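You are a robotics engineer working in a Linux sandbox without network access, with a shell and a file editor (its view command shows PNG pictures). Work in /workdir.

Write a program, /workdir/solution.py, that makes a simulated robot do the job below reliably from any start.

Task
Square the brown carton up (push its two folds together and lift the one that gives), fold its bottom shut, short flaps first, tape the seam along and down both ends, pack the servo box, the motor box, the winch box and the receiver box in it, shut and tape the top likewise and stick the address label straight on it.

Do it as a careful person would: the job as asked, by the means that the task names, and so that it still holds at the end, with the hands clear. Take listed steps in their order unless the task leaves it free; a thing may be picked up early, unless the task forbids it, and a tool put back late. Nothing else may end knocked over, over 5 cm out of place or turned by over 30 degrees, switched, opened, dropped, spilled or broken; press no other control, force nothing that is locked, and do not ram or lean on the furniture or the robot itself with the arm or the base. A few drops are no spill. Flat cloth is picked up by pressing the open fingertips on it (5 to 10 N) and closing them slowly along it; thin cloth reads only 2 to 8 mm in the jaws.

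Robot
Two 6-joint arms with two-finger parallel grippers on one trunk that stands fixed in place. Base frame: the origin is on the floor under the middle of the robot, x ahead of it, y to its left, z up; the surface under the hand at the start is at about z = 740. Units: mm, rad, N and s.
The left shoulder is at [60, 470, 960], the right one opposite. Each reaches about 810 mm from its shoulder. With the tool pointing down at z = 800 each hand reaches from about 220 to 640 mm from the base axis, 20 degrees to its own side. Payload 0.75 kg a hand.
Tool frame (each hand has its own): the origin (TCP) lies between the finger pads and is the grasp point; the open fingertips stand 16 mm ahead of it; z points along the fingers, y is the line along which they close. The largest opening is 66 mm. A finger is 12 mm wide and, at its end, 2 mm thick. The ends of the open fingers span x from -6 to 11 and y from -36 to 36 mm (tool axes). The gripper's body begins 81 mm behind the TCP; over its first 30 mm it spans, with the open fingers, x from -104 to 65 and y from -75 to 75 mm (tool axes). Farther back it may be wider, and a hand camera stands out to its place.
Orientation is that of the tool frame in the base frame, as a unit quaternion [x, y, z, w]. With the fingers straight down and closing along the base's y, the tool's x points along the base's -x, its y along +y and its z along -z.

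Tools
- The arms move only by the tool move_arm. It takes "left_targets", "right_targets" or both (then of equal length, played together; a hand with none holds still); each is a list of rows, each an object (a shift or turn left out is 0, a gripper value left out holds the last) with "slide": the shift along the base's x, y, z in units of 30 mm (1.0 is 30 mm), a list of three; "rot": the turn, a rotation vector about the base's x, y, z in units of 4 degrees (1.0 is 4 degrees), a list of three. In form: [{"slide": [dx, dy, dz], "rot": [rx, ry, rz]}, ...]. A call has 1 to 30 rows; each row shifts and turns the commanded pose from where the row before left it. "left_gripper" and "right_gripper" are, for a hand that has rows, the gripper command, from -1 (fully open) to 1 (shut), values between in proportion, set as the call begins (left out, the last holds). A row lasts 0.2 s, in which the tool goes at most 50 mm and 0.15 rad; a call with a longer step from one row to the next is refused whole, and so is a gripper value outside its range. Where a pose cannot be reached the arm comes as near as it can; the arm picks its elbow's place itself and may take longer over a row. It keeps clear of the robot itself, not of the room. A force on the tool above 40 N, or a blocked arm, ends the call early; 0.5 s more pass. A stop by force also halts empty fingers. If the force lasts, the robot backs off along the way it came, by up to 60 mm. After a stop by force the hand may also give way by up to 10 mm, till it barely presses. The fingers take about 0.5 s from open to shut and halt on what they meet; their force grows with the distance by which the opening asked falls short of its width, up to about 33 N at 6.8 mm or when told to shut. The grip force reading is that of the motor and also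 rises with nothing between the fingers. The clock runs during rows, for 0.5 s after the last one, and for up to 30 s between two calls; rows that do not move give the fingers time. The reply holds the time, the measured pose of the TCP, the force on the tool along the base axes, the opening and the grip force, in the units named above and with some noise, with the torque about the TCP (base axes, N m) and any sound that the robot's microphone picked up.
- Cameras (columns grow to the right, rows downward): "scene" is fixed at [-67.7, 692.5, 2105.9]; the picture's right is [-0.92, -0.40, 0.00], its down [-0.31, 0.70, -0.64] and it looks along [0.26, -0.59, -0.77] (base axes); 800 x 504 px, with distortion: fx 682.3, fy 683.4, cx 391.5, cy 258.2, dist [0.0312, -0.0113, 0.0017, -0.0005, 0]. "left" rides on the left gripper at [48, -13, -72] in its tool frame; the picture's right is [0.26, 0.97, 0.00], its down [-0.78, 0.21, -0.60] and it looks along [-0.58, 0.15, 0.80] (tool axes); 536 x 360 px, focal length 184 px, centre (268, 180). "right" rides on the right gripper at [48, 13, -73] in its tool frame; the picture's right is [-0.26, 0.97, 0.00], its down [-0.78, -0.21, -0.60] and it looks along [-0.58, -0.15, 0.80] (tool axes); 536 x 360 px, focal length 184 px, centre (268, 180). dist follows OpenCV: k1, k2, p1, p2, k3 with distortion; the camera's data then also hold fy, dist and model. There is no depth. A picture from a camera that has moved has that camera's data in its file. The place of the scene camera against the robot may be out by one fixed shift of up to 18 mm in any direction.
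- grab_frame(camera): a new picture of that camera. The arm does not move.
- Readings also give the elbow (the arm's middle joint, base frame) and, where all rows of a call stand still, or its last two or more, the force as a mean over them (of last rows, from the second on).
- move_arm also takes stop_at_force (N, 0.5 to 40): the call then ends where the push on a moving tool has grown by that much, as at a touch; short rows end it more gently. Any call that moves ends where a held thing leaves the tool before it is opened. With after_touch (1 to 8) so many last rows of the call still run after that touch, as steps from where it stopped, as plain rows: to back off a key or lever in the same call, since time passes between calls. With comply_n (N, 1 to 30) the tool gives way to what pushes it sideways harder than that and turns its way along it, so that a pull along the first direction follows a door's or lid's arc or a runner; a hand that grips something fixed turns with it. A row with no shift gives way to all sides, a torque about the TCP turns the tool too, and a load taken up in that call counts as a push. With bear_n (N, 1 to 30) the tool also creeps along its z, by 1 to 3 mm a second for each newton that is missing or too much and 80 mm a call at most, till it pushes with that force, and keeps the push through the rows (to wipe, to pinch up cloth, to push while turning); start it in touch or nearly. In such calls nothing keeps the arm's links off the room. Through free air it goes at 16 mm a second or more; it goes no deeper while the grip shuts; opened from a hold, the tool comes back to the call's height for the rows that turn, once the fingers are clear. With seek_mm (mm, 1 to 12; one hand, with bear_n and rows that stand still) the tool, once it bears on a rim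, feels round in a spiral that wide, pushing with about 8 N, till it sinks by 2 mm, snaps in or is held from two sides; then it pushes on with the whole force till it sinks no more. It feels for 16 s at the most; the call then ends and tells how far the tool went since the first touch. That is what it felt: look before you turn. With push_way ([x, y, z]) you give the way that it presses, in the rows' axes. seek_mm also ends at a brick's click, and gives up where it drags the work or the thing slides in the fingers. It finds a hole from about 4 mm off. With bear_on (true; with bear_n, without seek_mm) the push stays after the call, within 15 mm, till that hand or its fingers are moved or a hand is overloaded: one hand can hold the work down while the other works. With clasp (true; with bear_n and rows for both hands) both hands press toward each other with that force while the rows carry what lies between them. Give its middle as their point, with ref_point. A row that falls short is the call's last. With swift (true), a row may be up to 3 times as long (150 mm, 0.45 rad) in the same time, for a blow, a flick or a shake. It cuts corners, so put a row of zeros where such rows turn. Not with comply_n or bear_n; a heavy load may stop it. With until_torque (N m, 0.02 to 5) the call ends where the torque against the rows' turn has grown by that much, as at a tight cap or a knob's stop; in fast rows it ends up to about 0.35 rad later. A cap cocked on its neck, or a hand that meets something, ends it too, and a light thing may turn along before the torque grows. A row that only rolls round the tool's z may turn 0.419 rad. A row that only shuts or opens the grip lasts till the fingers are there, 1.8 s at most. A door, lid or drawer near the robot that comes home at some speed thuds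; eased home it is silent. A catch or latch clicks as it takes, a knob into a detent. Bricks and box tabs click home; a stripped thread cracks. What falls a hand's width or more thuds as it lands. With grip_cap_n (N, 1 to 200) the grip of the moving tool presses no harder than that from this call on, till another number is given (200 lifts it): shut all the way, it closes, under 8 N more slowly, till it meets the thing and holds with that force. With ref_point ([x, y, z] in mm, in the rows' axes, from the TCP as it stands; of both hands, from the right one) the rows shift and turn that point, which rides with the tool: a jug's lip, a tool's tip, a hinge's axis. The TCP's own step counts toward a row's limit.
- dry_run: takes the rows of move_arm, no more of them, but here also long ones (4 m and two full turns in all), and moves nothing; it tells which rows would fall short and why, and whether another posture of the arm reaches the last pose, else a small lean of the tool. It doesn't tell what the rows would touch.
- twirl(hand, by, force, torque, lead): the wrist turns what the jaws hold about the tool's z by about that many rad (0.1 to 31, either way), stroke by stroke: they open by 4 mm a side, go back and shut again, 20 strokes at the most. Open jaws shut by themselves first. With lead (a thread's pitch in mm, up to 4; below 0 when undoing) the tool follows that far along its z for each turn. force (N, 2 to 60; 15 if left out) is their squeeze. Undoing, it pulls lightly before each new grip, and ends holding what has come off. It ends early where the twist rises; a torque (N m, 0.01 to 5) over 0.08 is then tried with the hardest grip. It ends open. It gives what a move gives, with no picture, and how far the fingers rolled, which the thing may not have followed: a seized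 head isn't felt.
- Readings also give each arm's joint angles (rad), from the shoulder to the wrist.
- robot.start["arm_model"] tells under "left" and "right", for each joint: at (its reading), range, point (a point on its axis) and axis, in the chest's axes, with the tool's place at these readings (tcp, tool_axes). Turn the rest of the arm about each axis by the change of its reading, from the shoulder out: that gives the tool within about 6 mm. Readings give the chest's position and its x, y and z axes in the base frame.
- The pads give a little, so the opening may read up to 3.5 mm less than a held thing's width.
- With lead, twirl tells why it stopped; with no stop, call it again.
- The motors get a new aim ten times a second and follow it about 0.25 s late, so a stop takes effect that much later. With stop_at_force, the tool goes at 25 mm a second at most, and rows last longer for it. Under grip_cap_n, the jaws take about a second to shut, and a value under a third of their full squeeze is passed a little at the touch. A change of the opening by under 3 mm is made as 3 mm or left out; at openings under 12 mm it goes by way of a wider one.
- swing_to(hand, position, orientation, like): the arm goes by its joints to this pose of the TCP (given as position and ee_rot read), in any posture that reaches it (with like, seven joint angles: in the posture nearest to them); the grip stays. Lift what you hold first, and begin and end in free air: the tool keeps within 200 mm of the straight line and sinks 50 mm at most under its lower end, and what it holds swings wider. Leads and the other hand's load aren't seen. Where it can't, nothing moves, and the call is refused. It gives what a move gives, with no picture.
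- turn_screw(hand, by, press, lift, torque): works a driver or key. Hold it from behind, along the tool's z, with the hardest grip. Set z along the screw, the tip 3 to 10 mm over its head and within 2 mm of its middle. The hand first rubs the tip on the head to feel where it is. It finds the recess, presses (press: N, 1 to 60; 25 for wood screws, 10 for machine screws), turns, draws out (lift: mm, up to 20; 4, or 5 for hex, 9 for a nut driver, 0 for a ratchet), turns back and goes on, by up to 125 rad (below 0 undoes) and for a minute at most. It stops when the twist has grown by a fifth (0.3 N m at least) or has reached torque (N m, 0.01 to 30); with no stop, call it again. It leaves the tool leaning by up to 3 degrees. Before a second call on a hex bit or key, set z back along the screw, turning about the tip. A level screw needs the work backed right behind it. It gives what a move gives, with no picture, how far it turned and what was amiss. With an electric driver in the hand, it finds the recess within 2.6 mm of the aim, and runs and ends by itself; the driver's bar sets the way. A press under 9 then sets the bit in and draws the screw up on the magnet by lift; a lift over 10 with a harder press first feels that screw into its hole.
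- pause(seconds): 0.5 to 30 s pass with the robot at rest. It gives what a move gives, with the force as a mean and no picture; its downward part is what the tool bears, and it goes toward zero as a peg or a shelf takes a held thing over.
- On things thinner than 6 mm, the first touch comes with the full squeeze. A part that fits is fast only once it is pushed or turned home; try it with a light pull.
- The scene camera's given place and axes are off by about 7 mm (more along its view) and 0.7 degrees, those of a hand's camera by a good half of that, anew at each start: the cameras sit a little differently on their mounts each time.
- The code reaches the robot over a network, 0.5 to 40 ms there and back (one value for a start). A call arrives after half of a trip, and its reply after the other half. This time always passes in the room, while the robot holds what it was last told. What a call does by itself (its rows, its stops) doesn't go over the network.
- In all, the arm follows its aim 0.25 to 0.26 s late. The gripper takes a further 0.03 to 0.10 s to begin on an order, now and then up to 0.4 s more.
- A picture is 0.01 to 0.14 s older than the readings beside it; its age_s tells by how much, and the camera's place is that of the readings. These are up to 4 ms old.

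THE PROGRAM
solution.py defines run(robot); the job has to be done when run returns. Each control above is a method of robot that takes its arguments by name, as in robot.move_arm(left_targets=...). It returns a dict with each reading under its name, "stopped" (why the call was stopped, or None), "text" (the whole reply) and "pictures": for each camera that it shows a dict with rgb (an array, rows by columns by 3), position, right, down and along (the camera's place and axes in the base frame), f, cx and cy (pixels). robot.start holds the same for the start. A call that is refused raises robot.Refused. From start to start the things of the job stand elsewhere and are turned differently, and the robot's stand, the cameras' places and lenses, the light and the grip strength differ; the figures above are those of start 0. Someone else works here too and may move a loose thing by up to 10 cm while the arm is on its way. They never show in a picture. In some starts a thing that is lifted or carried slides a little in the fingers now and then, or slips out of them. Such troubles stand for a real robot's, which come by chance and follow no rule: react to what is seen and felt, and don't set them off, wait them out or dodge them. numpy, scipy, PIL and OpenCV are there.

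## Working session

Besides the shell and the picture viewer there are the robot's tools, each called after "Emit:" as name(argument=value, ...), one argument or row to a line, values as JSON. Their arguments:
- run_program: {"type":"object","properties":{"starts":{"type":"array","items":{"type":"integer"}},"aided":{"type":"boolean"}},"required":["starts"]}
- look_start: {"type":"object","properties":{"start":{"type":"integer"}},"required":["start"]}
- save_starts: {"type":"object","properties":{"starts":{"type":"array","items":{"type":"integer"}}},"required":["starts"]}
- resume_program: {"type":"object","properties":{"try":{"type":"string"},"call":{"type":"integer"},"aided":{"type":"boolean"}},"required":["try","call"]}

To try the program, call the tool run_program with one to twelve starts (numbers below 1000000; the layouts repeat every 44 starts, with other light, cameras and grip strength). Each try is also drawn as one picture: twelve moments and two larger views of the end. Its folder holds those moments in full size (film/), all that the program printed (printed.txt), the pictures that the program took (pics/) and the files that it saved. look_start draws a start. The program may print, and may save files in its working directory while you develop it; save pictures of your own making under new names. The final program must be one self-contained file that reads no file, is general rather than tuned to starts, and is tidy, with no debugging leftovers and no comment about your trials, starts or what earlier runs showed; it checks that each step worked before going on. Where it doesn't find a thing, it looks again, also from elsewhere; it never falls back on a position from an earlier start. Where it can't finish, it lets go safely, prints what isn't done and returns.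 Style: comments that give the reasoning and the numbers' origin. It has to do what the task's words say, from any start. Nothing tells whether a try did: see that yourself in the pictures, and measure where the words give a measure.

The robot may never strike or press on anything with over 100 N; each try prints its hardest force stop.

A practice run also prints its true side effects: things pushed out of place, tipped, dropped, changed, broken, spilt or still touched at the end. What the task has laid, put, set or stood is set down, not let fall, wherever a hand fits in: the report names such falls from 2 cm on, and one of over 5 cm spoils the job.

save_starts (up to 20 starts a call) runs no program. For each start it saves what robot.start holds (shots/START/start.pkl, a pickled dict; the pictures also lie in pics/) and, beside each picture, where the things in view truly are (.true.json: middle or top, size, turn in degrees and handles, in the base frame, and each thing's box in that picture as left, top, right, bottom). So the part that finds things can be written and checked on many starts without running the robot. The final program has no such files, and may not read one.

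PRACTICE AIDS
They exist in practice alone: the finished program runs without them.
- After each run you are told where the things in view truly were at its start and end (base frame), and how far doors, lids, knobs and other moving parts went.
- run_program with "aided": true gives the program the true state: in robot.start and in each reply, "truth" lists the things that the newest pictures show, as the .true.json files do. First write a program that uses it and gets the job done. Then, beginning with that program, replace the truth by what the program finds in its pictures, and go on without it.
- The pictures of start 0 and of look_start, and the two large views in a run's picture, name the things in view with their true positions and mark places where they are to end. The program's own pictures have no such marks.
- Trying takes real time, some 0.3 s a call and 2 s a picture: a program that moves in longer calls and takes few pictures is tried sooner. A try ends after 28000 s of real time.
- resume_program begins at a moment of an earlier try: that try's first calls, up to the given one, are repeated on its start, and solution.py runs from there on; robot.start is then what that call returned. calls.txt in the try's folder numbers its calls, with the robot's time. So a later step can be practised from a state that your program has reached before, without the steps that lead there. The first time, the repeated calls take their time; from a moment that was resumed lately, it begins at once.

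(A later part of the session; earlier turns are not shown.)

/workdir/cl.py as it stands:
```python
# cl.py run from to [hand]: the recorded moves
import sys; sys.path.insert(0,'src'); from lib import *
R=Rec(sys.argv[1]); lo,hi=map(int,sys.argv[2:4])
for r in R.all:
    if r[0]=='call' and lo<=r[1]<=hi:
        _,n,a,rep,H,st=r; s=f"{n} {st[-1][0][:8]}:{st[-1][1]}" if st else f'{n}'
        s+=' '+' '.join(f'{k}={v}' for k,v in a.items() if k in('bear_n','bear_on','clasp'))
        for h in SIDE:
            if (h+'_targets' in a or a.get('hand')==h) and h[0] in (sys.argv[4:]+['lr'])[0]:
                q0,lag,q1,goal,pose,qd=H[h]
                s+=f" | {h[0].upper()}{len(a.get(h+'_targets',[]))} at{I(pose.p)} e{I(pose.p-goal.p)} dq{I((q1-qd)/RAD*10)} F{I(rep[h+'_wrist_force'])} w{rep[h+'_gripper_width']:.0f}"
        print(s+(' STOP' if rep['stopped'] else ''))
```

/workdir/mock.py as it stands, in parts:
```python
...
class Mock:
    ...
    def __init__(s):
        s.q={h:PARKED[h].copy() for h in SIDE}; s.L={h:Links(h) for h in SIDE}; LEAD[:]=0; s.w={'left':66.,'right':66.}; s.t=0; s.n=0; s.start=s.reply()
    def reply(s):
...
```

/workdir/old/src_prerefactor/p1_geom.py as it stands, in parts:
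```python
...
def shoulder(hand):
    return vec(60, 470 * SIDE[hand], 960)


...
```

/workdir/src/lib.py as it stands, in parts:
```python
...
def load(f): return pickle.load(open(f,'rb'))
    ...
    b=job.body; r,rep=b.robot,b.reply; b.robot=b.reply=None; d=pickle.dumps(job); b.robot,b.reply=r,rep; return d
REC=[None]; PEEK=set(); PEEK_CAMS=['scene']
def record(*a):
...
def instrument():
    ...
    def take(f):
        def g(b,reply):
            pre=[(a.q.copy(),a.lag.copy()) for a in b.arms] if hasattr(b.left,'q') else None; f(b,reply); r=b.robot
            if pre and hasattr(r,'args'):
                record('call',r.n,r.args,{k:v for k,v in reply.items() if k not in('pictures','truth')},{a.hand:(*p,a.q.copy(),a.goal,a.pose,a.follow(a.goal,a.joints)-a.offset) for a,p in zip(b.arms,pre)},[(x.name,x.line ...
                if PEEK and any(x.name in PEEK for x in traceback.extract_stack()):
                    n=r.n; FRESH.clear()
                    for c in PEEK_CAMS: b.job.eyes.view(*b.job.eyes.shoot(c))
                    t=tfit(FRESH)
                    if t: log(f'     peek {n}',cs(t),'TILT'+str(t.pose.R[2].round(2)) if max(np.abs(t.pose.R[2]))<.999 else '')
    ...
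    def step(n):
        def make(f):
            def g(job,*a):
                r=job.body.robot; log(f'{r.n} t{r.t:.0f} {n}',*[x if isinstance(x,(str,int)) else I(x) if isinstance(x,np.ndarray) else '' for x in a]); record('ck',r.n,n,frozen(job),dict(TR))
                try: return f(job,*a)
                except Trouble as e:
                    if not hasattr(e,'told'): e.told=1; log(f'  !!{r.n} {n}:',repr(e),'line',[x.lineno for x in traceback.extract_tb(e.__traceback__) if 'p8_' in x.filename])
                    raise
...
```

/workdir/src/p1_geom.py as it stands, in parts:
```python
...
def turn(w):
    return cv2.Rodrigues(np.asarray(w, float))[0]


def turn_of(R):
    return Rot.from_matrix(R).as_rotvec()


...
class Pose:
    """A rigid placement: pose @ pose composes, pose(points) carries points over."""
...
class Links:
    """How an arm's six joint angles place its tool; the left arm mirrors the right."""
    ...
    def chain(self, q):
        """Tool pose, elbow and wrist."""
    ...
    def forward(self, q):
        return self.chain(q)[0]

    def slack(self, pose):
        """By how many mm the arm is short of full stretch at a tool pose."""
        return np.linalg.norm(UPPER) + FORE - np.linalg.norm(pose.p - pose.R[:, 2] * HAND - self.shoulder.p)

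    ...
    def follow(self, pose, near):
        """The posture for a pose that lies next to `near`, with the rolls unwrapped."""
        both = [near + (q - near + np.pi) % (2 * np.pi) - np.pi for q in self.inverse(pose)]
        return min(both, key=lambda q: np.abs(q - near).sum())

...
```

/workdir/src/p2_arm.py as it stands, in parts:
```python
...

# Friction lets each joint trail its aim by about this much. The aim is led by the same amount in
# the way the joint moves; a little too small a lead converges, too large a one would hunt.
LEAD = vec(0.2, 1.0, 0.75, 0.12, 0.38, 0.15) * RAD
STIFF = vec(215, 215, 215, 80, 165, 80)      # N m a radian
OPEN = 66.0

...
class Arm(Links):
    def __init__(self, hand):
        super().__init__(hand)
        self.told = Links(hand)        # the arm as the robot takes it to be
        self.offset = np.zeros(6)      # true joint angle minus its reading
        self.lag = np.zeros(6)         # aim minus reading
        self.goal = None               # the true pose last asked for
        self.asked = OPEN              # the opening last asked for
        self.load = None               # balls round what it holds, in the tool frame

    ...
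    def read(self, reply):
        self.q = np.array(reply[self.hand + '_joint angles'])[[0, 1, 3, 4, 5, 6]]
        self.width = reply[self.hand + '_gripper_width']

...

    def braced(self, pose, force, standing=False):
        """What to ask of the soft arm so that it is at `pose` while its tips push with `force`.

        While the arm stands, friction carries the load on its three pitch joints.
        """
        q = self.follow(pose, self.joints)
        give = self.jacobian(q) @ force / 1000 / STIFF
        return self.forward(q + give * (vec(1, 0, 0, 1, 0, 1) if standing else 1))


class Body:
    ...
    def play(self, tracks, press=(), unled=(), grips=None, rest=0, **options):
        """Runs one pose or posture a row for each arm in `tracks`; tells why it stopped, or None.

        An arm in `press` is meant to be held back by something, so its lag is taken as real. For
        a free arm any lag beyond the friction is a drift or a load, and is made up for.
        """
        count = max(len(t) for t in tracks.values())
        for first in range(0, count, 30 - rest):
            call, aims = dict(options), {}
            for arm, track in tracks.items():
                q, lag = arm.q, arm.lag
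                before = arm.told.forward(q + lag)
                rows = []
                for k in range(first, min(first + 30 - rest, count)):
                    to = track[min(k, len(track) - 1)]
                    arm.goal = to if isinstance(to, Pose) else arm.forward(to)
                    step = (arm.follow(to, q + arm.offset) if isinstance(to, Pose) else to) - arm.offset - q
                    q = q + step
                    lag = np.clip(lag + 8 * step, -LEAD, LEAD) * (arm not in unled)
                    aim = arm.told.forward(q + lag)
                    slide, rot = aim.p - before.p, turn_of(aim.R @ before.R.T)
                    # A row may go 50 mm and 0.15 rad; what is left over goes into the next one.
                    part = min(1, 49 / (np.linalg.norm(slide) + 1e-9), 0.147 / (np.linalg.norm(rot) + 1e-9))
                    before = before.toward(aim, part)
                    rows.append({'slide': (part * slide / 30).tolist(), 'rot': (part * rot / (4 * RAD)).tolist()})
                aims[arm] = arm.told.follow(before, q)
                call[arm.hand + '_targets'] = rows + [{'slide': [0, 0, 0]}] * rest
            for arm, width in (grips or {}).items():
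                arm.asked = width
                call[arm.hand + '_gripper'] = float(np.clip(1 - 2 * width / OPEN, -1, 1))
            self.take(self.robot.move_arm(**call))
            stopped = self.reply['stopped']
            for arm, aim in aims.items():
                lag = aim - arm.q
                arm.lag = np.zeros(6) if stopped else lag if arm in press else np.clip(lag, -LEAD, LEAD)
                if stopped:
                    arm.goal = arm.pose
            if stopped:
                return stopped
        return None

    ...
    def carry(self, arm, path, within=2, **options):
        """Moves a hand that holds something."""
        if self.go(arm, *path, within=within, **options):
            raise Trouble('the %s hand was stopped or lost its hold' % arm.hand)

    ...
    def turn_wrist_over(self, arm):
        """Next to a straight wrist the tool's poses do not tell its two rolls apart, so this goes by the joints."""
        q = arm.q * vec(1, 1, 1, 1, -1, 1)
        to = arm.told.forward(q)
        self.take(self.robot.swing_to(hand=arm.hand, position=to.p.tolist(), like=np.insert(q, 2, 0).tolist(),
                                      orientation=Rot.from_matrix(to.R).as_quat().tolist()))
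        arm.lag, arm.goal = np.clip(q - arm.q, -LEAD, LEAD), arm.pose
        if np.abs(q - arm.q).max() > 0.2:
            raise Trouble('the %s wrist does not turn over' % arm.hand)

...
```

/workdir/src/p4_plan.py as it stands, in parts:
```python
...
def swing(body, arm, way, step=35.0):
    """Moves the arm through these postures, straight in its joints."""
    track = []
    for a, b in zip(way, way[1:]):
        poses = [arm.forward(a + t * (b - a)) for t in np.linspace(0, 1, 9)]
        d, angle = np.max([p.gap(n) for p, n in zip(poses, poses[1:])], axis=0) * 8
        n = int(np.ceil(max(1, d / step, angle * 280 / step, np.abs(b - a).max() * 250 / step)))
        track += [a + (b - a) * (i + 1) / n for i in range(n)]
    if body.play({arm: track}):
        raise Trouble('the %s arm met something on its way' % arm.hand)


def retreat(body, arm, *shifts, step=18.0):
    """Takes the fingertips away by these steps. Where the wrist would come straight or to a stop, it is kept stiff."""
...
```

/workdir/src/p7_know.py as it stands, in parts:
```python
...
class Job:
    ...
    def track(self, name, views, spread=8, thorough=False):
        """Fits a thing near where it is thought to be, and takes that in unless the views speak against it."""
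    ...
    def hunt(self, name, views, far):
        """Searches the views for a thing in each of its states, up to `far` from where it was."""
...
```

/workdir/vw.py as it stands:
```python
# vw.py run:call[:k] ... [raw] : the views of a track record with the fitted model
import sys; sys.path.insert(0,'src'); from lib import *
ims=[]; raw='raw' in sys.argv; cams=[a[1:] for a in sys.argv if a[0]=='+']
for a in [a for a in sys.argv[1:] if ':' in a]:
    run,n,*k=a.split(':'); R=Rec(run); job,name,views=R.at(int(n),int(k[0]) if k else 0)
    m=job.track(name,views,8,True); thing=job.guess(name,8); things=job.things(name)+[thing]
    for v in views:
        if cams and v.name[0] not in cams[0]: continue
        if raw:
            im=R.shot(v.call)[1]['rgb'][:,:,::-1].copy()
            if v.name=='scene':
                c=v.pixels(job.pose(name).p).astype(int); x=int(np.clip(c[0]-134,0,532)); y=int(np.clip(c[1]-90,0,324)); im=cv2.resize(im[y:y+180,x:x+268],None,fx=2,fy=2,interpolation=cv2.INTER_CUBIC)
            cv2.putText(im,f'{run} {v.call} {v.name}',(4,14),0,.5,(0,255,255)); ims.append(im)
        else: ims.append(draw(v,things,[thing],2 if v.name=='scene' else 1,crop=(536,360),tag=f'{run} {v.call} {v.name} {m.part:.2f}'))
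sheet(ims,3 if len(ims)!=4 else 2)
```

```bash
cd /workdir
cat > am.py <<'E'
# true aim (summed rows) against the readings
import sys; sys.path.insert(0,'src'); from lib import *
D=[]
for run in sys.argv[1:]:
    R=Rec(run); aim={h:None for h in SIDE}; L={h:Links(h) for h in SIDE}; seg={h:0 for h in SIDE}; last={h:np.zeros(6) for h in SIDE}
    for r in R.all:
        if r[0]!='call': continue
        _,n,a,rep,H,st=r
        for h in SIDE:
            q0,lag,q1,goal,pose,qd=H[h]
            if aim[h] is None and n==1: aim[h]=q0.copy()
            if a.get('hand')==h: aim[h]=np.delete(a['like'],2); continue
            if rep['stopped'] or (h+'_targets' in a and 'bear_n' in a): aim[h]=None
            if aim[h] is None or h+'_targets' not in a: continue
            P=L[h].forward(aim[h]); tr=[aim[h]]
            for row in a[h+'_targets']:
                P=Pose(P.p+30*np.array(row.get('slide',[0,0,0])),turn(4*RAD*np.array(row.get('rot',[0,0,0]),float))@P.R); tr.append(L[h].follow(P,tr[-1]))
            aim[h]=tr[-1]; D.append(dict(run=run,n=n,h=h,q0=q0,q1=q1,tr=np.array(tr),st=st,t=rep['time_s']))
pickle.dump(D,open('am.pkl','wb'))
for d in D:
    if d['run']==sys.argv[1] and d['h']=='left' and d['n']<60: print(d['n'],len(d['tr'])-1,'q',I(d['q1']/RAD),'moved',I((d['q1']-d['q0'])/RAD),'lastrow',I((d['tr'][-1]-d['tr'][-2])/RAD),'q-aim',((d['q1']-d['tr'][-1])/RAD).round(1))
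print(len(D))
E
python am.py 093/17 093/0 093/5 093/9
```

```text
1 16 q [-29,-29,119,1,70,-1] moved [-83,-54,56,1,-22,-54] lastrow [-5,-3,4,0,-1,-3] q-aim [-0.   0.8 -1.8  1.2  1.6 -0.5]
4 17 q [11,46,58,61,87,131] moved [40,75,-62,60,17,132] lastrow [2,4,-3,4,1,7] q-aim [ 0.1 -1.3  1.  -2.   0.   1.3]
6 14 q [28,43,60,36,95,31] moved [17,-3,2,-25,8,-101] lastrow [1,0,0,-2,0,-7] q-aim [-0.3  1.5  0.4  0.6 -0.5  0.8]
8 14 q [86,34,69,-40,64,89] moved [58,-9,9,-76,-31,59] lastrow [5,-1,2,-7,-4,4] q-aim [ 0.   1.2  1.3 -0.  -0.8  0.2]
10 22 q [75,11,116,-66,43,-72] moved [-11,-23,47,-25,-21,-161] lastrow [0,-1,2,-1,-1,-7] q-aim [ 0.5  1.4 -2.2  4.7  2.2 -4. ]
12 30 q [43,0,122,70,39,15] moved [-32,-11,5,136,-4,87] lastrow [-1,0,1,5,-1,3] q-aim [ 0.7  0.4 -0.4 -1.4 -0.6  1.5]
13 2 q [41,0,125,84,36,16] moved [-2,-1,3,14,-4,1] lastrow [-1,0,1,6,-1,1] q-aim [ 0.9  0.1 -0.4 -1.8 -1.2  2.2]
15 19 q [17,31,75,33,74,-112] moved [-24,31,-50,-51,38,-129] lastrow [-1,1,-2,-3,2,-7] q-aim [ 0.2  0.6 -1.9 -0.1  3.2  1.6]
18 17 q [-26,-25,118,1,69,-4] moved [-43,-57,43,-32,-5,108] lastrow [-2,-3,3,-2,0,6] q-aim [-0.7  0.7 -2.1  1.8  2.  -1.9]
42 3 q [-26,-26,119,1,69,-4] moved [0,0,0,0,0,0] lastrow [0,0,0,0,0,0] q-aim [-0.8  0.  -1.5  1.7  1.8 -1.5]
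43 30 q [48,51,57,7,50,-148] moved [74,77,-61,6,-19,-144] lastrow [2,3,-2,0,-1,-5] q-aim [-0.2  0.8 -2.1 -1.1  4.   1.3]
44 3 q [56,59,51,7,48,-161] moved [8,8,-7,0,-2,-14] lastrow [2,3,-2,0,0,-5] q-aim [-0.1  0.9 -2.1 -1.8  4.   1.7]
45 1 q [57,59,51,7,47,-161] moved [0,0,1,0,-1,0] lastrow [0,-2,2,0,-1,0] q-aim [-0.   3.3 -3.1 -1.4  3.8  1.2]
46 1 q [57,58,51,7,48,-161] moved [0,-2,0,0,1,0] lastrow [0,-2,1,0,1,1] q-aim [ 0.3  3.9 -3.7 -1.2  4.2  1.1]
47 1 q [56,57,52,6,47,-160] moved [0,-1,0,0,-1,1] lastrow [0,-1,1,0,-1,0] q-aim [ 0.3  3.9 -3.9 -1.5  4.6  1.5]
57 4 q [57,59,52,6,43,-160] moved [0,2,1,0,-5,0] lastrow [0,1,0,0,-1,0] q-aim [ 0.1  0.6 -1.8 -1.7  3.5  1.6]
58 1 q [57,60,52,6,44,-160] moved [0,1,-1,0,1,0] lastrow [0,1,-1,0,2,0] q-aim [ 0.3  0.5 -1.4 -1.7  3.1  1.8]
250
```

```bash
cd /workdir && python - <<'E'
import sys; sys.path.insert(0,'src'); from lib import *
R=Rec('093/0'); C={r[1]:r for r in R.all if r[0]=='call'}
for n in (84,87,89,90):
    print(n,[l for l in C[n][3]['text'].split('\n') if not l.startswith(('left','right','chest','time_s'))], [k for k in C[n][3] if not k.startswith(('left','right','chest'))])
print(C[87][4]['right'][2].round(2))
e=[]
for n,r in C.items():
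    for h in SIDE:
        P=Links(h).forward(r[4][h][2]); e.append(np.r_[P.p-r[3][h+'_position'],turn_of(P.R@Rot.from_quat(r[3][h+'_ee_rot']).as_matrix().T)/RAD])
print(np.mean(e,0).round(2),np.std(e,0).round(2))
print(C[87][3]['text'][:900])
E
```

```text
84 [] ['stopped', 'text', 'time_s']
87 ['stops so far: 1, the hardest at 40 N', 'stopped in row 4 (right hand): the force on the tool passed its limit at 40 N (the readings are from after the stop); the commanded pose is now the measured one'] ['stopped', 'text', 'time_s', 'stops so far', 'stopped in row 4 (right hand)']
89 ['stops so far: 1, the hardest at 40 N'] ['stopped', 'text', 'time_s', 'stops so far']
90 ['stops so far: 2, the hardest at 40 N', 'stopped in row 5 (right hand): the force on the tool passed its limit at 40 N (the readings are from after the stop); the commanded pose is now the measured one'] ['stopped', 'text', 'time_s', 'stops so far', 'stopped in row 5 (right hand)']
[ 0.1 -0.   2.2  0.4  1.2 -0.1]
[ 0.3 -0.2 -0.3 -0.  -0.  -0. ] [0.4 0.4 0.4 0.1 0.1 0.1]
time_s: 152.1
left_position: [327.2, -123.5, 747.4]
left_ee_rot: [0.908, -0.338, 0.059, 0.239]
left_wrist_force: [-6.1, 12.8, 1.7]
left_mean force: [-2.75, 11.49, 9.63]
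left_ft_torque: [-0.58, -0.08, 0.05]
left_gripper_width: 0.0
left_gripper_force: 24.2
left_joint angles: [1.063, 1.108, 0.0, 0.867, -2.742, -0.792, 0.12]
left_elbow: [203.9, 212.0, 1040.9]
right_position: [314.6, -373.0, 920.2]
right_ee_rot: [0.005, 0.978, 0.175, -0.112]
right_wrist_force: [0.7, -4.2, 5.2]
right_mean force: [1.84, -9.24, 25.68]
right_ft_torque: [0.43, -0.2, -0.07]
right_gripper_width: 66.2
right_gripper_force: 0.0
right_joint angles: [0.094, -0.045, 0.0, 2.178, 0.394, 1.236, -0.07]
right_elbow: [106.0, -466.0, 1261.8]
right joints allow a turn about the tool's z of: [2.967, -2.967]
chest position: [-0.2, 0.0, 960.1]
chest axes: [[1.0, 0.0, 0.0002], [0.0, 1.0, 0.0], [-0.0002, 0.0, 1.0]]
stops so far: 1, th
```

```bash
cd /workdir && cat > am.py <<'E'
# true aim (summed rows) against the readings; fits friction and sag
import sys; sys.path.insert(0,'src'); from lib import *
from scipy.optimize import least_squares
def axes(L,q):
    m=-L.side; R=np.eye(3); o=[L.shoulder.p]*2; ax=[m*Z]; R=rz(m*q[0]); ax.append(R[:,1]); tool,el,wr=L.chain(q); R=R@ry(q[1]+q[2]); ax+=[R[:,1],m*R[:,2]]; R=R@rz(m*q[3]); ax+=[R[:,1],m*tool.R[:,2]]
    return np.array(o+[el,wr,wr,wr]),np.array(ax),tool,el,wr
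def moments(L,q):
    # torque about each joint of unit weights at elbow, wrist, TCP and 100 mm off the TCP along tool x
    o,ax,tool,el,wr=axes(L,q); M=np.array([np.einsum('ij,ij->i',np.cross(p-o,-Z),ax)/1000*(np.arange(6)<k) for p,k in((el,2),(wr,3),(tool.p,6),(tool(X*100),6))]); M[3]-=M[2]; return M
def jac(L,q):
    o,ax,tool,_,_=axes(L,q); return np.vstack([np.cross(ax,tool.p-o).T,tool.R.T@ax.T*200])
if __name__=='__main__':
  S=[]
  for run in sys.argv[1:]:
    R=Rec(run)
    for h in SIDE:
        L=Links(h); aim=None; seg=None
        for r in R.all:
            if r[0]!='call': continue
            _,n,a,rep,H,st=r; q0,lag,q1,goal,pose,qd=H[h]
            if a.get('hand')==h: aim=np.delete(a['like'],2); seg=dict(run=run,h=h,free=0,c=[],n=n); S.append(seg); continue
            if rep['stopped'] or (h+'_targets' in a and 'bear_n' in a): aim=None; continue
            if h+'_targets' not in a: continue
            if aim is None: aim=q0.copy(); seg=dict(run=run,h=h,free=1,c=[],n=n); S.append(seg)
            P=L.forward(aim); tr=[aim]
            for row in a[h+'_targets']:
                P=Pose(P.p+30*np.array(row.get('slide',[0,0,0])),turn(4*RAD*np.array(row.get('rot',[0,0,0]),float))@P.R); tr.append(L.follow(P,tr[-1]))
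            aim=tr[-1]; tr=np.array(tr); names=[x[0] for x in st]
            touching=bool(st) and not(set(names)&{'stand_at_folds'} or n<42) and 0
            seg['c'].append(dict(n=n,q0=q0,q1=q1,tr=tr,M=np.array([moments(L,q) for q in tr]),Ji=np.array([np.linalg.inv(jac(L,q)) for q in tr]),st=st,ok=min(abs(q1[4])-.25,L.slack(L.forward(q1))-12)>0))
  S=[s for s in S if len(s['c'])>=(6 if s['free'] else 1)]; pickle.dump(S,open('am.pkl','wb')); print(len(S),sum(len(s['c']) for s in S),sum(not s['free'] for s in S))
E
python am.py 093/17 093/0 093/5 093/9
cat > am2.py <<'E'
import sys; sys.path.insert(0,'src'); from lib import *
from scipy.optimize import least_squares
S=pickle.load(open('am.pkl','rb'))
def sim(p,s,off):
    f,f1,w=p[:6]*RAD,p[6:9],p[9:]; out=[]
    for c in s['c']:
        q=c['q0'].copy(); sag=np.einsum('k,nkj->nj',w,c['M'])/STIFF; a=c['tr']+c['Ji']@off+sag; ff=f+np.abs(sag)*f1[[0,0,1,0,2,0]]
        for k in range(1,len(a)): q=a[k]+np.clip(q-a[k],-ff[k],ff[k])
        out.append((c['q1']-q)/RAD*c['ok'])
    return np.array(out)
def offs(p,s,off):
    for _ in range(3):
        r=sim(p,s,off).ravel(); J=np.array([(sim(p,s,off+e*.5).ravel()-r)/.5 for e in np.eye(6)]).T; W=1/(1+(r/.4)**2)
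        off=off-np.linalg.solve(J.T*W@J+1e-4*np.eye(6),J.T@(W*r))
    return off
p=np.r_[.2,1,.75,.12,.38,.15,0,0,0,2,2,2,0]; O=[np.zeros(6) for s in S]
for it in range(4):
    O=[offs(p,s,o) if s['free'] else o for s,o in zip(S,O)]
    r=least_squares(lambda p:np.concatenate([sim(p,s,o).ravel() for s,o in zip(S,O)]),p,loss='cauchy',f_scale=.3,max_nfev=5,diff_step=1e-2,x_scale=1); p=r.x
    E=r.fun.reshape(-1,6); np.set_printoptions(precision=2); print(p,'mad',np.median(abs(E),0),'p90',np.percentile(abs(E),90,0))
pickle.dump((p,O),open('am2.pkl','wb'))
for s,o in zip(S,O):
    if s['n']<3: print(s['run'],s['h'],o.round(1))
E
time python am2.py
```

```text
46 994 4
[ 0.2   0.64  0.46  0.15  0.32  0.22  0.63  0.22 -0.78  6.52  3.    2.61  0.54] mad [0.11 0.17 0.21 0.16 0.18 0.2 ] p90 [0.33 0.73 0.78 0.74 0.61 0.69]
[ 0.2   0.65  0.42  0.16  0.3   0.23  0.52  0.22 -0.78  7.92  3.39  2.62  0.54] mad [0.11 0.13 0.18 0.16 0.16 0.18] p90 [0.33 0.61 0.69 0.63 0.51 0.63]
[ 0.19  0.67  0.44  0.17  0.29  0.24  0.47  0.15 -0.81  8.65  3.65  2.55  0.49] mad [0.11 0.13 0.17 0.16 0.15 0.18] p90 [0.33 0.58 0.62 0.55 0.47 0.68]
[ 0.19  0.68  0.44  0.17  0.3   0.24  0.44  0.13 -0.93  9.24  3.6   2.6   0.42] mad [0.1  0.12 0.17 0.15 0.15 0.17] p90 [0.33 0.58 0.6  0.53 0.45 0.6 ]
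093/17 left [ 1.3 -1.5 11.2  3.6 -2.8  0.3]
093/17 right [ 1.1  0.5  6.9 -1.8 -2.9  0. ]
093/0 left [ 0.8  1.1 11.7  3.9 -2.6 -0.3]
093/0 right [ 0.7 -0.2  7.1 -0.7 -3.4  0.4]
093/5 left [ 0.6 -0.8 11.7  3.8 -3.  -0.4]
093/5 right [-0.2 -0.5  7.1 -3.5 -1.7 -0. ]
093/9 left [ 1.4 -0.8 11.   4.1 -2.3 -0.3]
093/9 right [-1.5 -1.2  7.9 -3.5 -1.5 -0.5]
real	0m9.924s
user	0m11.746s
sys	0m0.024s
```

```bash
cd /workdir && cat > am2.py <<'E'
import sys; sys.path.insert(0,'src'); from lib import *
from scipy.optimize import least_squares
S=pickle.load(open('am.pkl','rb')); np.set_printoptions(precision=2)
import linecache
def freecall(c):
    names=[x[0] for x in c['st']]
    if not names: return 1
    if set(names)&{'run_tape','put_back','take_gun'}: return 0
    l=linecache.getline('/workdir/src/p8_steps.py',c['st'][-1][1])
    return any(k in l for k in('job.reach','job.confirm','retreat(','job.look','job.find','within='))
for s in S:
    for c in s['c']: c['ok']=c['ok'] and freecall(c)
S=[s for s in S if sum(c['ok'] for c in s['c'])>(4 if s['free'] else 0)]; print(sum(c['ok'] for s in S for c in s['c']))
G=sorted({(s['run'],s['h']) for s in S})
def sim(p,s,off,scale=1):
    f,f1=p[:6]*RAD,p[6:12]; W=np.zeros((4,6)); W[:3,1]=p[12:15]; W[1:3,2]=p[15:17]; W[2,3:5]=p[17:19]; W[3,1:]=p[19]*165/STIFF[1:]; out=[]
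    for c in s['c']:
        if not c['ok']: continue
        q=c['q0'].copy(); sag=np.einsum('kj,nkj->nj',W,c['M'])*RAD; a=c['tr']+c['Ji']@off+sag; ff=(f+np.abs(sag)*f1)*scale
        for k in range(1,len(a)): q=a[k]+np.clip(q-a[k],-ff[k],ff[k])
        out.append((c['q1']-q)/RAD)
    return np.array(out)
def offs(p,s,off):
    for _ in range(3):
        r=sim(p,s,off).ravel(); J=np.array([(sim(p,s,off+e*.5).ravel()-r)/.5 for e in np.eye(6)]).T; W=1/(1+(r/.4)**2)
        off=off-np.linalg.solve(J.T*W@J+1e-4*np.eye(6),J.T@(W*r))
    return off
p=np.r_[.2,.68,.44,.17,.3,.24, 0,.4,.15,0,0,0, 2.4,1,.7, 1,.7, 1.8,.9, .15]; O=[np.zeros(6) for s in S]
for it in range(14):
    O=[offs(p,s,o) if s['free'] else o for s,o in zip(S,O)]
    r=least_squares(lambda x:np.r_[np.concatenate([sim(p+x-1,s,o).ravel() for s,o in zip(S,O)])],np.ones(20),loss='cauchy',f_scale=.3,max_nfev=3,diff_step=1e-2); p=p+(r.x-1)*(1.5 if it<10 else 1)
E=r.fun.reshape(-1,6); print(p[:6],p[6:12],p[12:],'\nmad',np.median(abs(E),0),'p90',np.percentile(abs(E),90,0))
for g in G:
    so=[(s,o) for s,o in zip(S,O) if (s['run'],s['h'])==g]
    r=least_squares(lambda x:np.concatenate([sim(p,s,o,x).ravel() for s,o in so]),np.ones(6),loss='cauchy',f_scale=.3,max_nfev=8,diff_step=2e-2); print(g,len(r.fun)//6,r.x,np.percentile(abs(r.fun.reshape(-1,6)),90,0))
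pickle.dump((p,O,S),open('am2.pkl','wb'))
E
time python am2.py
```

```text
496
[0.18 0.48 0.5  0.15 0.29 0.2 ] [-14.81   0.49   0.02   0.43  -0.58  41.98] [ 0.68  1.91  0.85  1.44 -0.26  2.15  0.86  0.01] 
mad [0.08 0.11 0.17 0.13 0.14 0.15] p90 [0.22 0.39 0.53 0.36 0.43 0.49]
('093/0', 'left') 57 [0.76 1.03 1.06 0.71 0.91 1.24] [0.19 0.43 0.77 0.47 0.54 0.49]
('093/0', 'right') 70 [0.86 1.04 1.01 0.85 1.2  0.91] [0.25 0.4  0.41 0.28 0.38 0.37]
('093/17', 'left') 14 [1.59 0.96 0.98 1.2  0.85 1.58] [0.27 0.71 1.39 0.26 0.42 0.84]
('093/17', 'right') 17 [1.63 1.06 1.08 1.21 0.85 1.79] [0.4  0.41 0.33 0.36 0.27 0.57]
('093/5', 'left') 88 [1.09 1.04 0.75 1.07 0.89 0.65] [0.19 0.54 1.46 0.63 0.69 0.85]
('093/5', 'right') 88 [0.96 1.   1.1  1.02 0.95 1.07] [0.23 0.34 0.33 0.21 0.25 0.29]
('093/9', 'left') 77 [0.92 0.94 1.01 1.14 0.94 0.98] [0.19 0.22 0.4  0.39 0.36 0.49]
('093/9', 'right') 85 [1.1  0.99 0.98 1.   1.1  0.96] [0.17 0.23 0.41 0.26 0.3  0.3 ]
real	0m13.302s
user	0m16.243s
sys	0m0.044s
```

```bash
cd /workdir && cat > am3.py <<'E'
import sys; sys.path.insert(0,'src'); from lib import *
from scipy.optimize import least_squares
_,O,S=pickle.load(open('am2.pkl','rb')); np.set_printoptions(precision=2)
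def sim(p,s,off):
    out=[]
    for c in s['c']:
        if not c['ok']: continue
        q=c['q0'].copy(); sag=np.einsum('k,nkj->nj',np.r_[p[7:10],0],c['M'])/STIFF; a=c['tr']+c['Ji']@off+sag; ff=p[:6]*RAD+np.abs(sag)*p[6]
        for k in range(1,len(a)): q=a[k]+np.clip(q-a[k],-ff[k],ff[k])
        out.append((c['q1']-q)/RAD)
    return np.array(out)
def offs(p,s,off):
    for _ in range(3):
        r=sim(p,s,off).ravel(); J=np.array([(sim(p,s,off+e*.5).ravel()-r)/.5 for e in np.eye(6)]).T; W=1/(1+(r/.4)**2)
        off=off-np.linalg.solve(J.T*W@J+1e-4*np.eye(6),J.T@(W*r))
    return off
p=np.r_[.18,.5,.4,.15,.25,.2,.4,6,4.5,2.6]
for it in range(14):
    O=[offs(p,s,o) if s['free'] else o for s,o in zip(S,O)]
    r=least_squares(lambda x:np.r_[np.concatenate([sim(p+x-1,s,o).ravel() for s,o in zip(S,O)])],np.ones(10),loss='cauchy',f_scale=.3,max_nfev=3,diff_step=1e-2); p=p+(r.x-1)*(1.5 if it<10 else 1)
E=r.fun.reshape(-1,6); print(p,'\nmad',np.median(abs(E),0),'p90',np.percentile(abs(E),90,0))
# residual against the last row's speed
V=np.array([(c['tr'][-1]-c['tr'][-2])/RAD for s in S for c in s['c'] if c['ok']])
for j in range(6): print(j,[round(float(np.median((E[:,j]*np.sign(V[:,j]))[(abs(V[:,j])>a)&(abs(V[:,j])<=b)].tolist() or [0])),2) for a,b in((0.05,.5),(.5,1.5),(1.5,3),(3,9))])
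E
python am3.py
```

```text
[0.18 0.69 0.32 0.16 0.25 0.21 0.41 9.69 3.81 2.74] 
mad [0.09 0.11 0.19 0.13 0.15 0.16] p90 [0.23 0.41 0.55 0.36 0.42 0.5 ]
0 [0.0, 0.01, -0.03, -0.06]
1 [0.0, 0.0, 0.0, -0.33]
2 [-0.04, -0.01, 0.03, -0.07]
3 [0.04, -0.0, 0.01, -0.21]
4 [0.04, 0.03, -0.04, -0.05]
5 [0.03, 0.07, -0.06, -0.1]
```

```bash
cd /workdir && python - <<'E'
p='src/p2_arm.py'; s=open(p).read()
a=s.index("# Friction lets each joint"); b=s.index("OPEN = 66.0")
s=s[:a]+'''# The joints as fitted to their readings: springs that sag under the arm's weight, with a friction
# that lets them trail their aim, the more so the more they carry.
STIFF = vec(215, 215, 215, 80, 165, 80)      # N m a radian
WEIGHTS = vec(9.7, 3.8, 2.7)                 # N at elbow, wrist and tool
FRICTION, LOAD_FRICTION = vec(0.18, 0.69, 0.32, 0.16, 0.25, 0.21) * RAD, 0.41
ROWS = 30                                    # the most in one call
'''+s[b:]
s=s.replace("self.lag = np.zeros(6)         # aim minus reading","self.lag = np.zeros(6)         # aim minus reading, but for the sag")
s=s.replace('''    def braced(self, pose''','''    def sag(self, q):
        """How far the arm's weight takes each joint past its aim."""
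        def energy(q):
            tool, elbow, wrist = self.chain(q)
            return WEIGHTS @ (elbow[2], wrist[2], tool.p[2]) / 1000

        return (energy(q) - np.array([energy(q + 1e-4 * e) for e in np.eye(6)])) / 1e-4 / STIFF

    def lead(self, lag, q):
        """The part of a lag that friction accounts for. A little too small a lead converges; too large a one would hunt."""
        most = 0.9 * (FRICTION + LOAD_FRICTION * np.abs(self.sag(q)))
        return np.clip(lag, -most, most)

    def braced(self, pose''')
s=s.replace("range(0, count, 30 - rest)","range(0, count, ROWS - rest)").replace("min(first + 30 - rest, count)","min(first + ROWS - rest, count)")
s=s.replace("before = arm.told.forward(q + lag)","before = arm.told.forward(q + lag - arm.sag(q))")
s=s.replace('''                    lag = np.clip(lag + 8 * step, -LEAD, LEAD) * (arm not in unled)
                    aim = arm.told.forward(q + lag)''','''                    lag = arm.lead(lag + 8 * step, q) * (arm not in unled)
                    aim = arm.told.forward(q + lag - arm.sag(q))''')
s=s.replace('''                lag = aim - arm.q
                arm.lag = np.zeros(6) if stopped else lag if arm in press else np.clip(lag, -LEAD, LEAD)
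                if stopped:
                    arm.goal = arm.pose
''','''                lag = aim - arm.q + arm.sag(arm.q)
                arm.lag = lag if arm in press else arm.lead(lag, arm.q)
                if stopped:      # the robot then aims at where it is
                    arm.goal, arm.lag = arm.pose, arm.sag(arm.q)
''')
s=s.replace("arm.lag, arm.goal = np.clip(q - arm.q, -LEAD, LEAD), arm.pose","arm.goal, arm.lag = arm.pose, q - arm.q + arm.sag(arm.q)")
s=s.replace('''        An arm in `press` is meant to be held back by something, so its lag is taken as real. For
        a free arm any lag beyond the friction is a drift or a load, and is made up for.''','''        The aim is raised by the sag, and led by the friction in the way that each joint moves.
        An arm in `press` is meant to be held back by something, so its lag is taken as real. For
        a free arm any lag beyond the friction is a drift or a load, and is made up for.''')
open(p,'w').write(s)
p='src/p4_plan.py'; s=open(p).read()
s=s.replace("    if body.play({arm: track}):\n","    if body.play({arm: track + track[-1:]}):\n")
open(p,'w').write(s)
p='mock.py'; s=open(p).read()
s=s.replace("LEAD[:]=0;","FRICTION[:]=0; WEIGHTS[:]=0;")
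open(p,'w').write(s)
p='src/lib.py'; s=open(p).read()
s=s.replace("""                try: return f(job,*a)
""","""                globals()['ROWS']=PEEK_ROWS[0] if n in PEEK else 30
                try: return f(job,*a)
""").replace("PEEK_CAMS=['scene']","PEEK_CAMS=['scene']; PEEK_ROWS=[30]")
s=s.replace("if PEEK and any(x.name in PEEK for x in traceback.extract_stack()):","if PEEK and any(x.name in PEEK for x in traceback.extract_stack()) and not any(x.name in('travel','look') for x in traceback.extract_stack()):")
open(p,'w').write(s)
E
grep -n "LEAD" -r src *.py; python lg.py 093/5 | grep -v peek | cut -c1-150 | head -90
```

```text
##### 093_start5
gauge [2,4,0] bo maxerr 3
== 39 stage 0
41 crack_carton 21 0
>>57 stopped in row 8 (right hand): the force on the tool passed its limit at 40 N (the readings are L[-5,8,2] R[1,-1,1]
62 crack_carton 24 0; 81 open_carton
 110 hunt board slr 133/92%/0.8 [335,68,744] y0 | err[-3,0,0] y1 0s
 110 hunt motor slr 87/94%/1.6 [288,17,769] y1 | err[-2,-1,0] y2 0s
 110 hunt receiver slr 76/92%/2.2 [382,19,761] y-3 | err[-2,1,0] y-1 0s
110 tip_up bottom [352,-222]
== 145 stage 1
147 shift_carton [352,-200]; 164 square_up [352,-200]
206 square_up [352,-200]
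246 fold_shorts
 267 slr 206/72%/1.6! b[343,-194,876] y52 W88 fb-5 lb97 rb99 | err[-1,1,-1] y1 W-0
 267 hunt slr 213/63%/2.0! b[345,-192,876] y50 W89 fb-5 lb97 rb101 | err[2,3,-1] y-1 W1 2s
270 fold_first_long
 300 slr 354/34%/2.2! b[343,-194,876] y52 W87 fb-4 lb90 bb90 rb90 | err[18,41,-1] y-6 W-3 lb=68 bb=7 rb=72
 300 hunt slr 397/84%/1.0 b[326,-235,876] y59 W88 fb-5 lb97 bb6 rb71 | err[1,0,-1] y1 W-1 lb=68 3s
Once more, as a flap has not stayed down.
304 square_up [352,-200]
  !!349 square_up: Trouble('a flap is not in the jaws') line [218, 149]
Once more, as a flap is not in the jaws.
355 square_up [352,-200]
     left room -7 (-28, 44, -90) slack 24 q5 -1.1
  !!363 square_up: Trouble('the left hand has no room for its next step') line [214]
Once more, as the left hand has no room for its next step.
367 square_up [352,-200]
     left room -9 (-45, 45, -102) slack 54 q5 -0.7
  !!373 square_up: Trouble('the left hand has no room for its next step') line [214]
Once more, as the left hand has no room for its next step.
377 fold_shorts
 396 slr 237/71%/1.4! b[333,-237,876] y60 W91 fb-5 lb100 bb14 rb93 | err[0,0,-1] y1 W-1
 396 hunt slr 237/72%/1.0! b[333,-237,876] y60 W91 fb-5 lb102 bb14 rb94 | err[0,0,-1] y1 W0 2s
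 396 slr 237/70%/1.4! b[333,-237,876] y60 W91 fb-5 lb104 bb14 rb94 | err[-1,0,-1] y1 W-0
399 fold_first_long
435 fold_second_long; 450 hold_seam; 462 take_gun
 479 gun slr 177/69%/2.9! [419,-598,879] y10 held[47,-19,-1][-2,-5,1] | err[1,1,5] y-0
 479 hunt gun slr 149/18%/9.7! [419,-598,879] y10 held[47,-19,-1][-2,-5,1] | err[1,1,5] y0 0s
479 run_tape
  !!479 run_tape: Trouble('the right arm has no posture for its next step') line [432]
Once more, as the right arm has no posture for its next step.
480 put_back tape gun
 490 hunt feeder sl 198/12%/4.2! [518,37,815] y0 | err[-2,1,0] y0 0s
490 fold_first_long
517 fold_second_long; 531 hold_seam
 544 slr 327/72%/1.7! b[331,-247,876] y63 W89 fb56 lb89 bb88 rb90 | err[0,-1,-1] y1 W-1 fb=90
 544 hunt slr 352/74%/1.2! b[331,-247,876] y63 W88 fb56 lb89 bb89 rb90 | err[0,-1,-1] y1 W-1 fb=90 2s
 547 slrr 461/80%/1.2 b[331,-248,876] y62 W90 fb64 lb89 bb88 rb90 | err[1,-2,-1] y1 W0 fb=90
Once more, as a flap has not stayed down.
551 fold_first_long
577 fold_second_long; 591 hold_seam; 603 take_gun
 621 gun slr 237/70%/2.3! [422,-598,877] y12 held[46,-22,-1][1,-4,-1] | err[-2,5,1] y2
 621 hunt gun slr 205/70%/2.5! [431,-609,871] y7 held[52,-10,6][-1,-7,4] | err[7,-6,-5] y-3 0s
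621 run_tape
  !!621 run_tape: Trouble('the right arm has no posture for its next step') line [432]
Once more, as the right arm has no posture for its next step.
622 put_back tape gun; 632 fold_first_long
663 fold_second_long; 677 hold_seam
 687 slr 303/80%/1.4 b[332,-262,876] y64 W87 fb99 lb90 bt-5 bb51 rb89 | err[3,-1,-1] y1 W-1 fb=90
693 take_gun; 715 run_tape
  !!715 run_tape: Trouble('the right arm has no posture for its next step') line [432]
Once more, as the right arm has no posture for its next step.
716 put_back tape gun; 731 fold_first_long
758 fold_second_long; 772 hold_seam; 785 take_gun; 802 run_tape
>>815 r 816 r 821 r 822 rrr 832 rrr 863 snap
866 put_back tape gun
>>868 stopped in row 11 (right hand): the held thing left the tool L[-4,6,-2] R[2,0,0]
  !!868 put_back: Trouble('the right arm met something on its way') line [402]
Once more, as the right arm met something on its way.
 871 hunt gun sl 20/30%/17.2! [414,-618,769] y11 | err[37,92,0] y-12 0s
871 tape_holds
DONE 22 min cpu 107
```

```bash
cd /workdir && python lg.py 093/5 264 300 -a | cut -c1-120; python cl.py 093/5 262 264;  python cl.py 093/5 284 298; python cl.py 093/5 56 58
```

```text
##### 093_start5
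 267 slr 206/72%/1.6! b[343,-194,876] y52 W88 fb-5 lb97 rb99 | err[-1,1,-1] y1 W-0
 267 hunt slr 213/63%/2.0! b[345,-192,876] y50 W89 fb-5 lb97 rb101 | err[2,3,-1] y-1 W1 2s
 270 slrl 300/79%/1.3 b[344,-194,876] y52 W88 lb97 rb101 | err[0,1,-1] y0 W-0
270 fold_first_long
     peek 271 b[341,-199,876] y51 W88 lb98 rb105
     peek 273 b[341,-199,876] y51 W88 lb98 rb105
     peek 275 b[341,-199,876] y51 W88 lb98 rb105
     peek 277 b[341,-199,876] y51 W88 lb98 rb105
     peek 279 b[341,-199,876] y51 W88 lb98 rb105
 283 slr 310/87%/1.5 b[343,-194,876] y52 W87 fb-4 lb97 rb101 | err[0,1,-1] y1 W-1
     peek 284 b[341,-199,876] y51 W88 lb98 rb105
     peek 286 b[340,-199,876] y52 W88 lb99 bb11 rb105
     peek 288 b[338,-201,876] y54 W88 lb98 bb25 rb105
     peek 290 b[336,-200,876] y55 W88 lb98 bb46 rb106
     peek 292 b[323,-238,878] y58 W90 lb68 bb7 rb72
     peek 294 b[323,-238,876] y58 W90 lb68 bb7 rb72
     peek 296 b[323,-239,876] y58 W90 lb68 bb7 rb72
 300 slr 354/34%/2.2! b[343,-194,876] y52 W87 fb-4 lb90 bb90 rb90 | err[18,41,-1] y-6 W-3 lb=68 bb=7 rb=72
 300 hunt slr 397/84%/1.0 b[326,-235,876] y59 W88 fb-5 lb97 bb6 rb71 | err[1,0,-1] y1 W-1 lb=68 3s
 300 slr 395/89%/1.5 b[325,-236,876] y59 W88 fb-4 lb64 bb6 rb70 | err[1,-1,-1] y1 W-1
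Once more, as a flap has not stayed down.
262 fold_sho:280  | L25 at[284,-154,938] e[0,-2,3] dq[-1,-3,3,-4,-9,5] F[0,-5,8] w0 | R25 at[356,-211,941] e[-1,-2,2] dq[2,-5,4,-8,0,4] F[3,0,8] w66
263 fold_sho:281  | R7 at[345,-203,918] e[-2,-1,-1] dq[1,-2,4,-2,0,4] F[4,0,7] w66
264 fold_sho:282  | L12 at[201,-90,987] e[0,-1,-4] dq[1,6,-2,-3,1,3] F[1,-15,-1] w0
284 fold_fir:302  | L6 at[369,-60,993] e[5,0,9] dq[-3,-3,-10,-4,2,3] F[-8,13,0] w66
286 fold_fir:302  | L5 at[361,-69,977] e[8,5,4] dq[-8,-8,7,-1,-7,-1] F[0,6,3] w66
288 fold_fir:302  | L5 at[354,-82,962] e[8,1,5] dq[-5,-3,-1,-3,-9,7] F[-2,15,4] w66
290 fold_fir:302  | L4 at[339,-91,948] e[-4,-5,6] dq[5,-6,5,12,-13,0] F[8,-2,12] w66
292 fold_fir:305  | R10 at[344,-199,1055] e[4,3,1] dq[2,9,-15,-5,3,-2] F[0,0,-5] w55
294 fold_fir:306  | L6 at[333,-93,914] e[-6,-2,-2] dq[6,0,5,3,-3,-3] F[1,-1,3] w66
296 fold_fir:307 bear_n=14 bear_on=True | L12 at[336,-95,854] e[-4,-4,-62] dq[4,56,28,85,-55,-111] F[2,-2,4] w66
56 crack_ca:85 bear_n=4 | R8 at[369,-495,756] e[-2,1,-5] dq[2,2,11,-3,-21,2] F[-3,0,8] w0
57 crack_ca:87  | L30 at[363,-69,758] e[9,1,0] dq[-8,3,-2,2,-11,-3] F[-5,8,2] w0 | R30 at[371,-497,756] e[0,-41,-73] dq[-5,100,19,-130,-135,100] F[1,-1,1] w0 STOP
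58 crack_ca:90  | L16 at[361,-64,759] e[2,3,0] dq[-2,-4,8,-3,-4,2] F[8,-11,0] w0 | R16 at[372,-496,825] e[1,1,-1] dq[1,4,-3,2,1,1] F[-1,0,-7] w0
```

```bash
cd /workdir
cat src/dv.py; python vw.py 093/0:104 093/5:544 +lr
```

```text
# drawing helpers for development
def draw(view,things,sought=None,scale=2,width=1.5,crop=None,tag=''):
    rgb=view.image@np.linalg.inv(CHANNELS).T; im=np.clip(rgb*120,0,255)[:,:,::-1].astype('u1').copy()
    im[view.clear==0]=im[view.clear==0]*0.8+vec(40,0,20)
    im=cv2.resize(im,None,fx=scale,fy=scale,interpolation=cv2.INTER_CUBIC)
    e=Edges(view,things,sought or things,5); miss,trust=e.match(np.zeros(len(e.at)),width)
    for a,t,pl in zip(e.at,trust,e.plain):
        c=((255,255,0) if pl else (0,255,0)) if t>.25 else ((255,0,255) if pl else (0,0,255))
        cv2.circle(im,tuple((((a+.5)*scale-.5)*16).astype(int)),14,c,-1,cv2.LINE_AA,4)
    if crop:
        m=(np.median(e.at,0) if len(e.at) else view.centre)*scale; H,W=im.shape[:2]
        x=int(np.clip(m[0]-crop[0]/2,0,max(0,W-crop[0]))); y=int(np.clip(m[1]-crop[1]/2,0,max(0,H-crop[1]))); im=im[y:y+crop[1],x:x+crop[0]].copy()
    cv2.putText(im,str(tag),(4,14),0,.5,(0,255,255)); return im
def sheet(ims,cols,out='v/a.png'):
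    H=max(m.shape[0] for m in ims);W=max(m.shape[1] for m in ims); O=np.zeros(((len(ims)+cols-1)//cols*H,cols*W,3),'u1')
    for i,m in enumerate(ims): O[i//cols*H:i//cols*H+m.shape[0],i%cols*W:i%cols*W+m.shape[1]]=m
    cv2.imwrite(out if out.startswith('/') else '/workdir/'+out,O)
```

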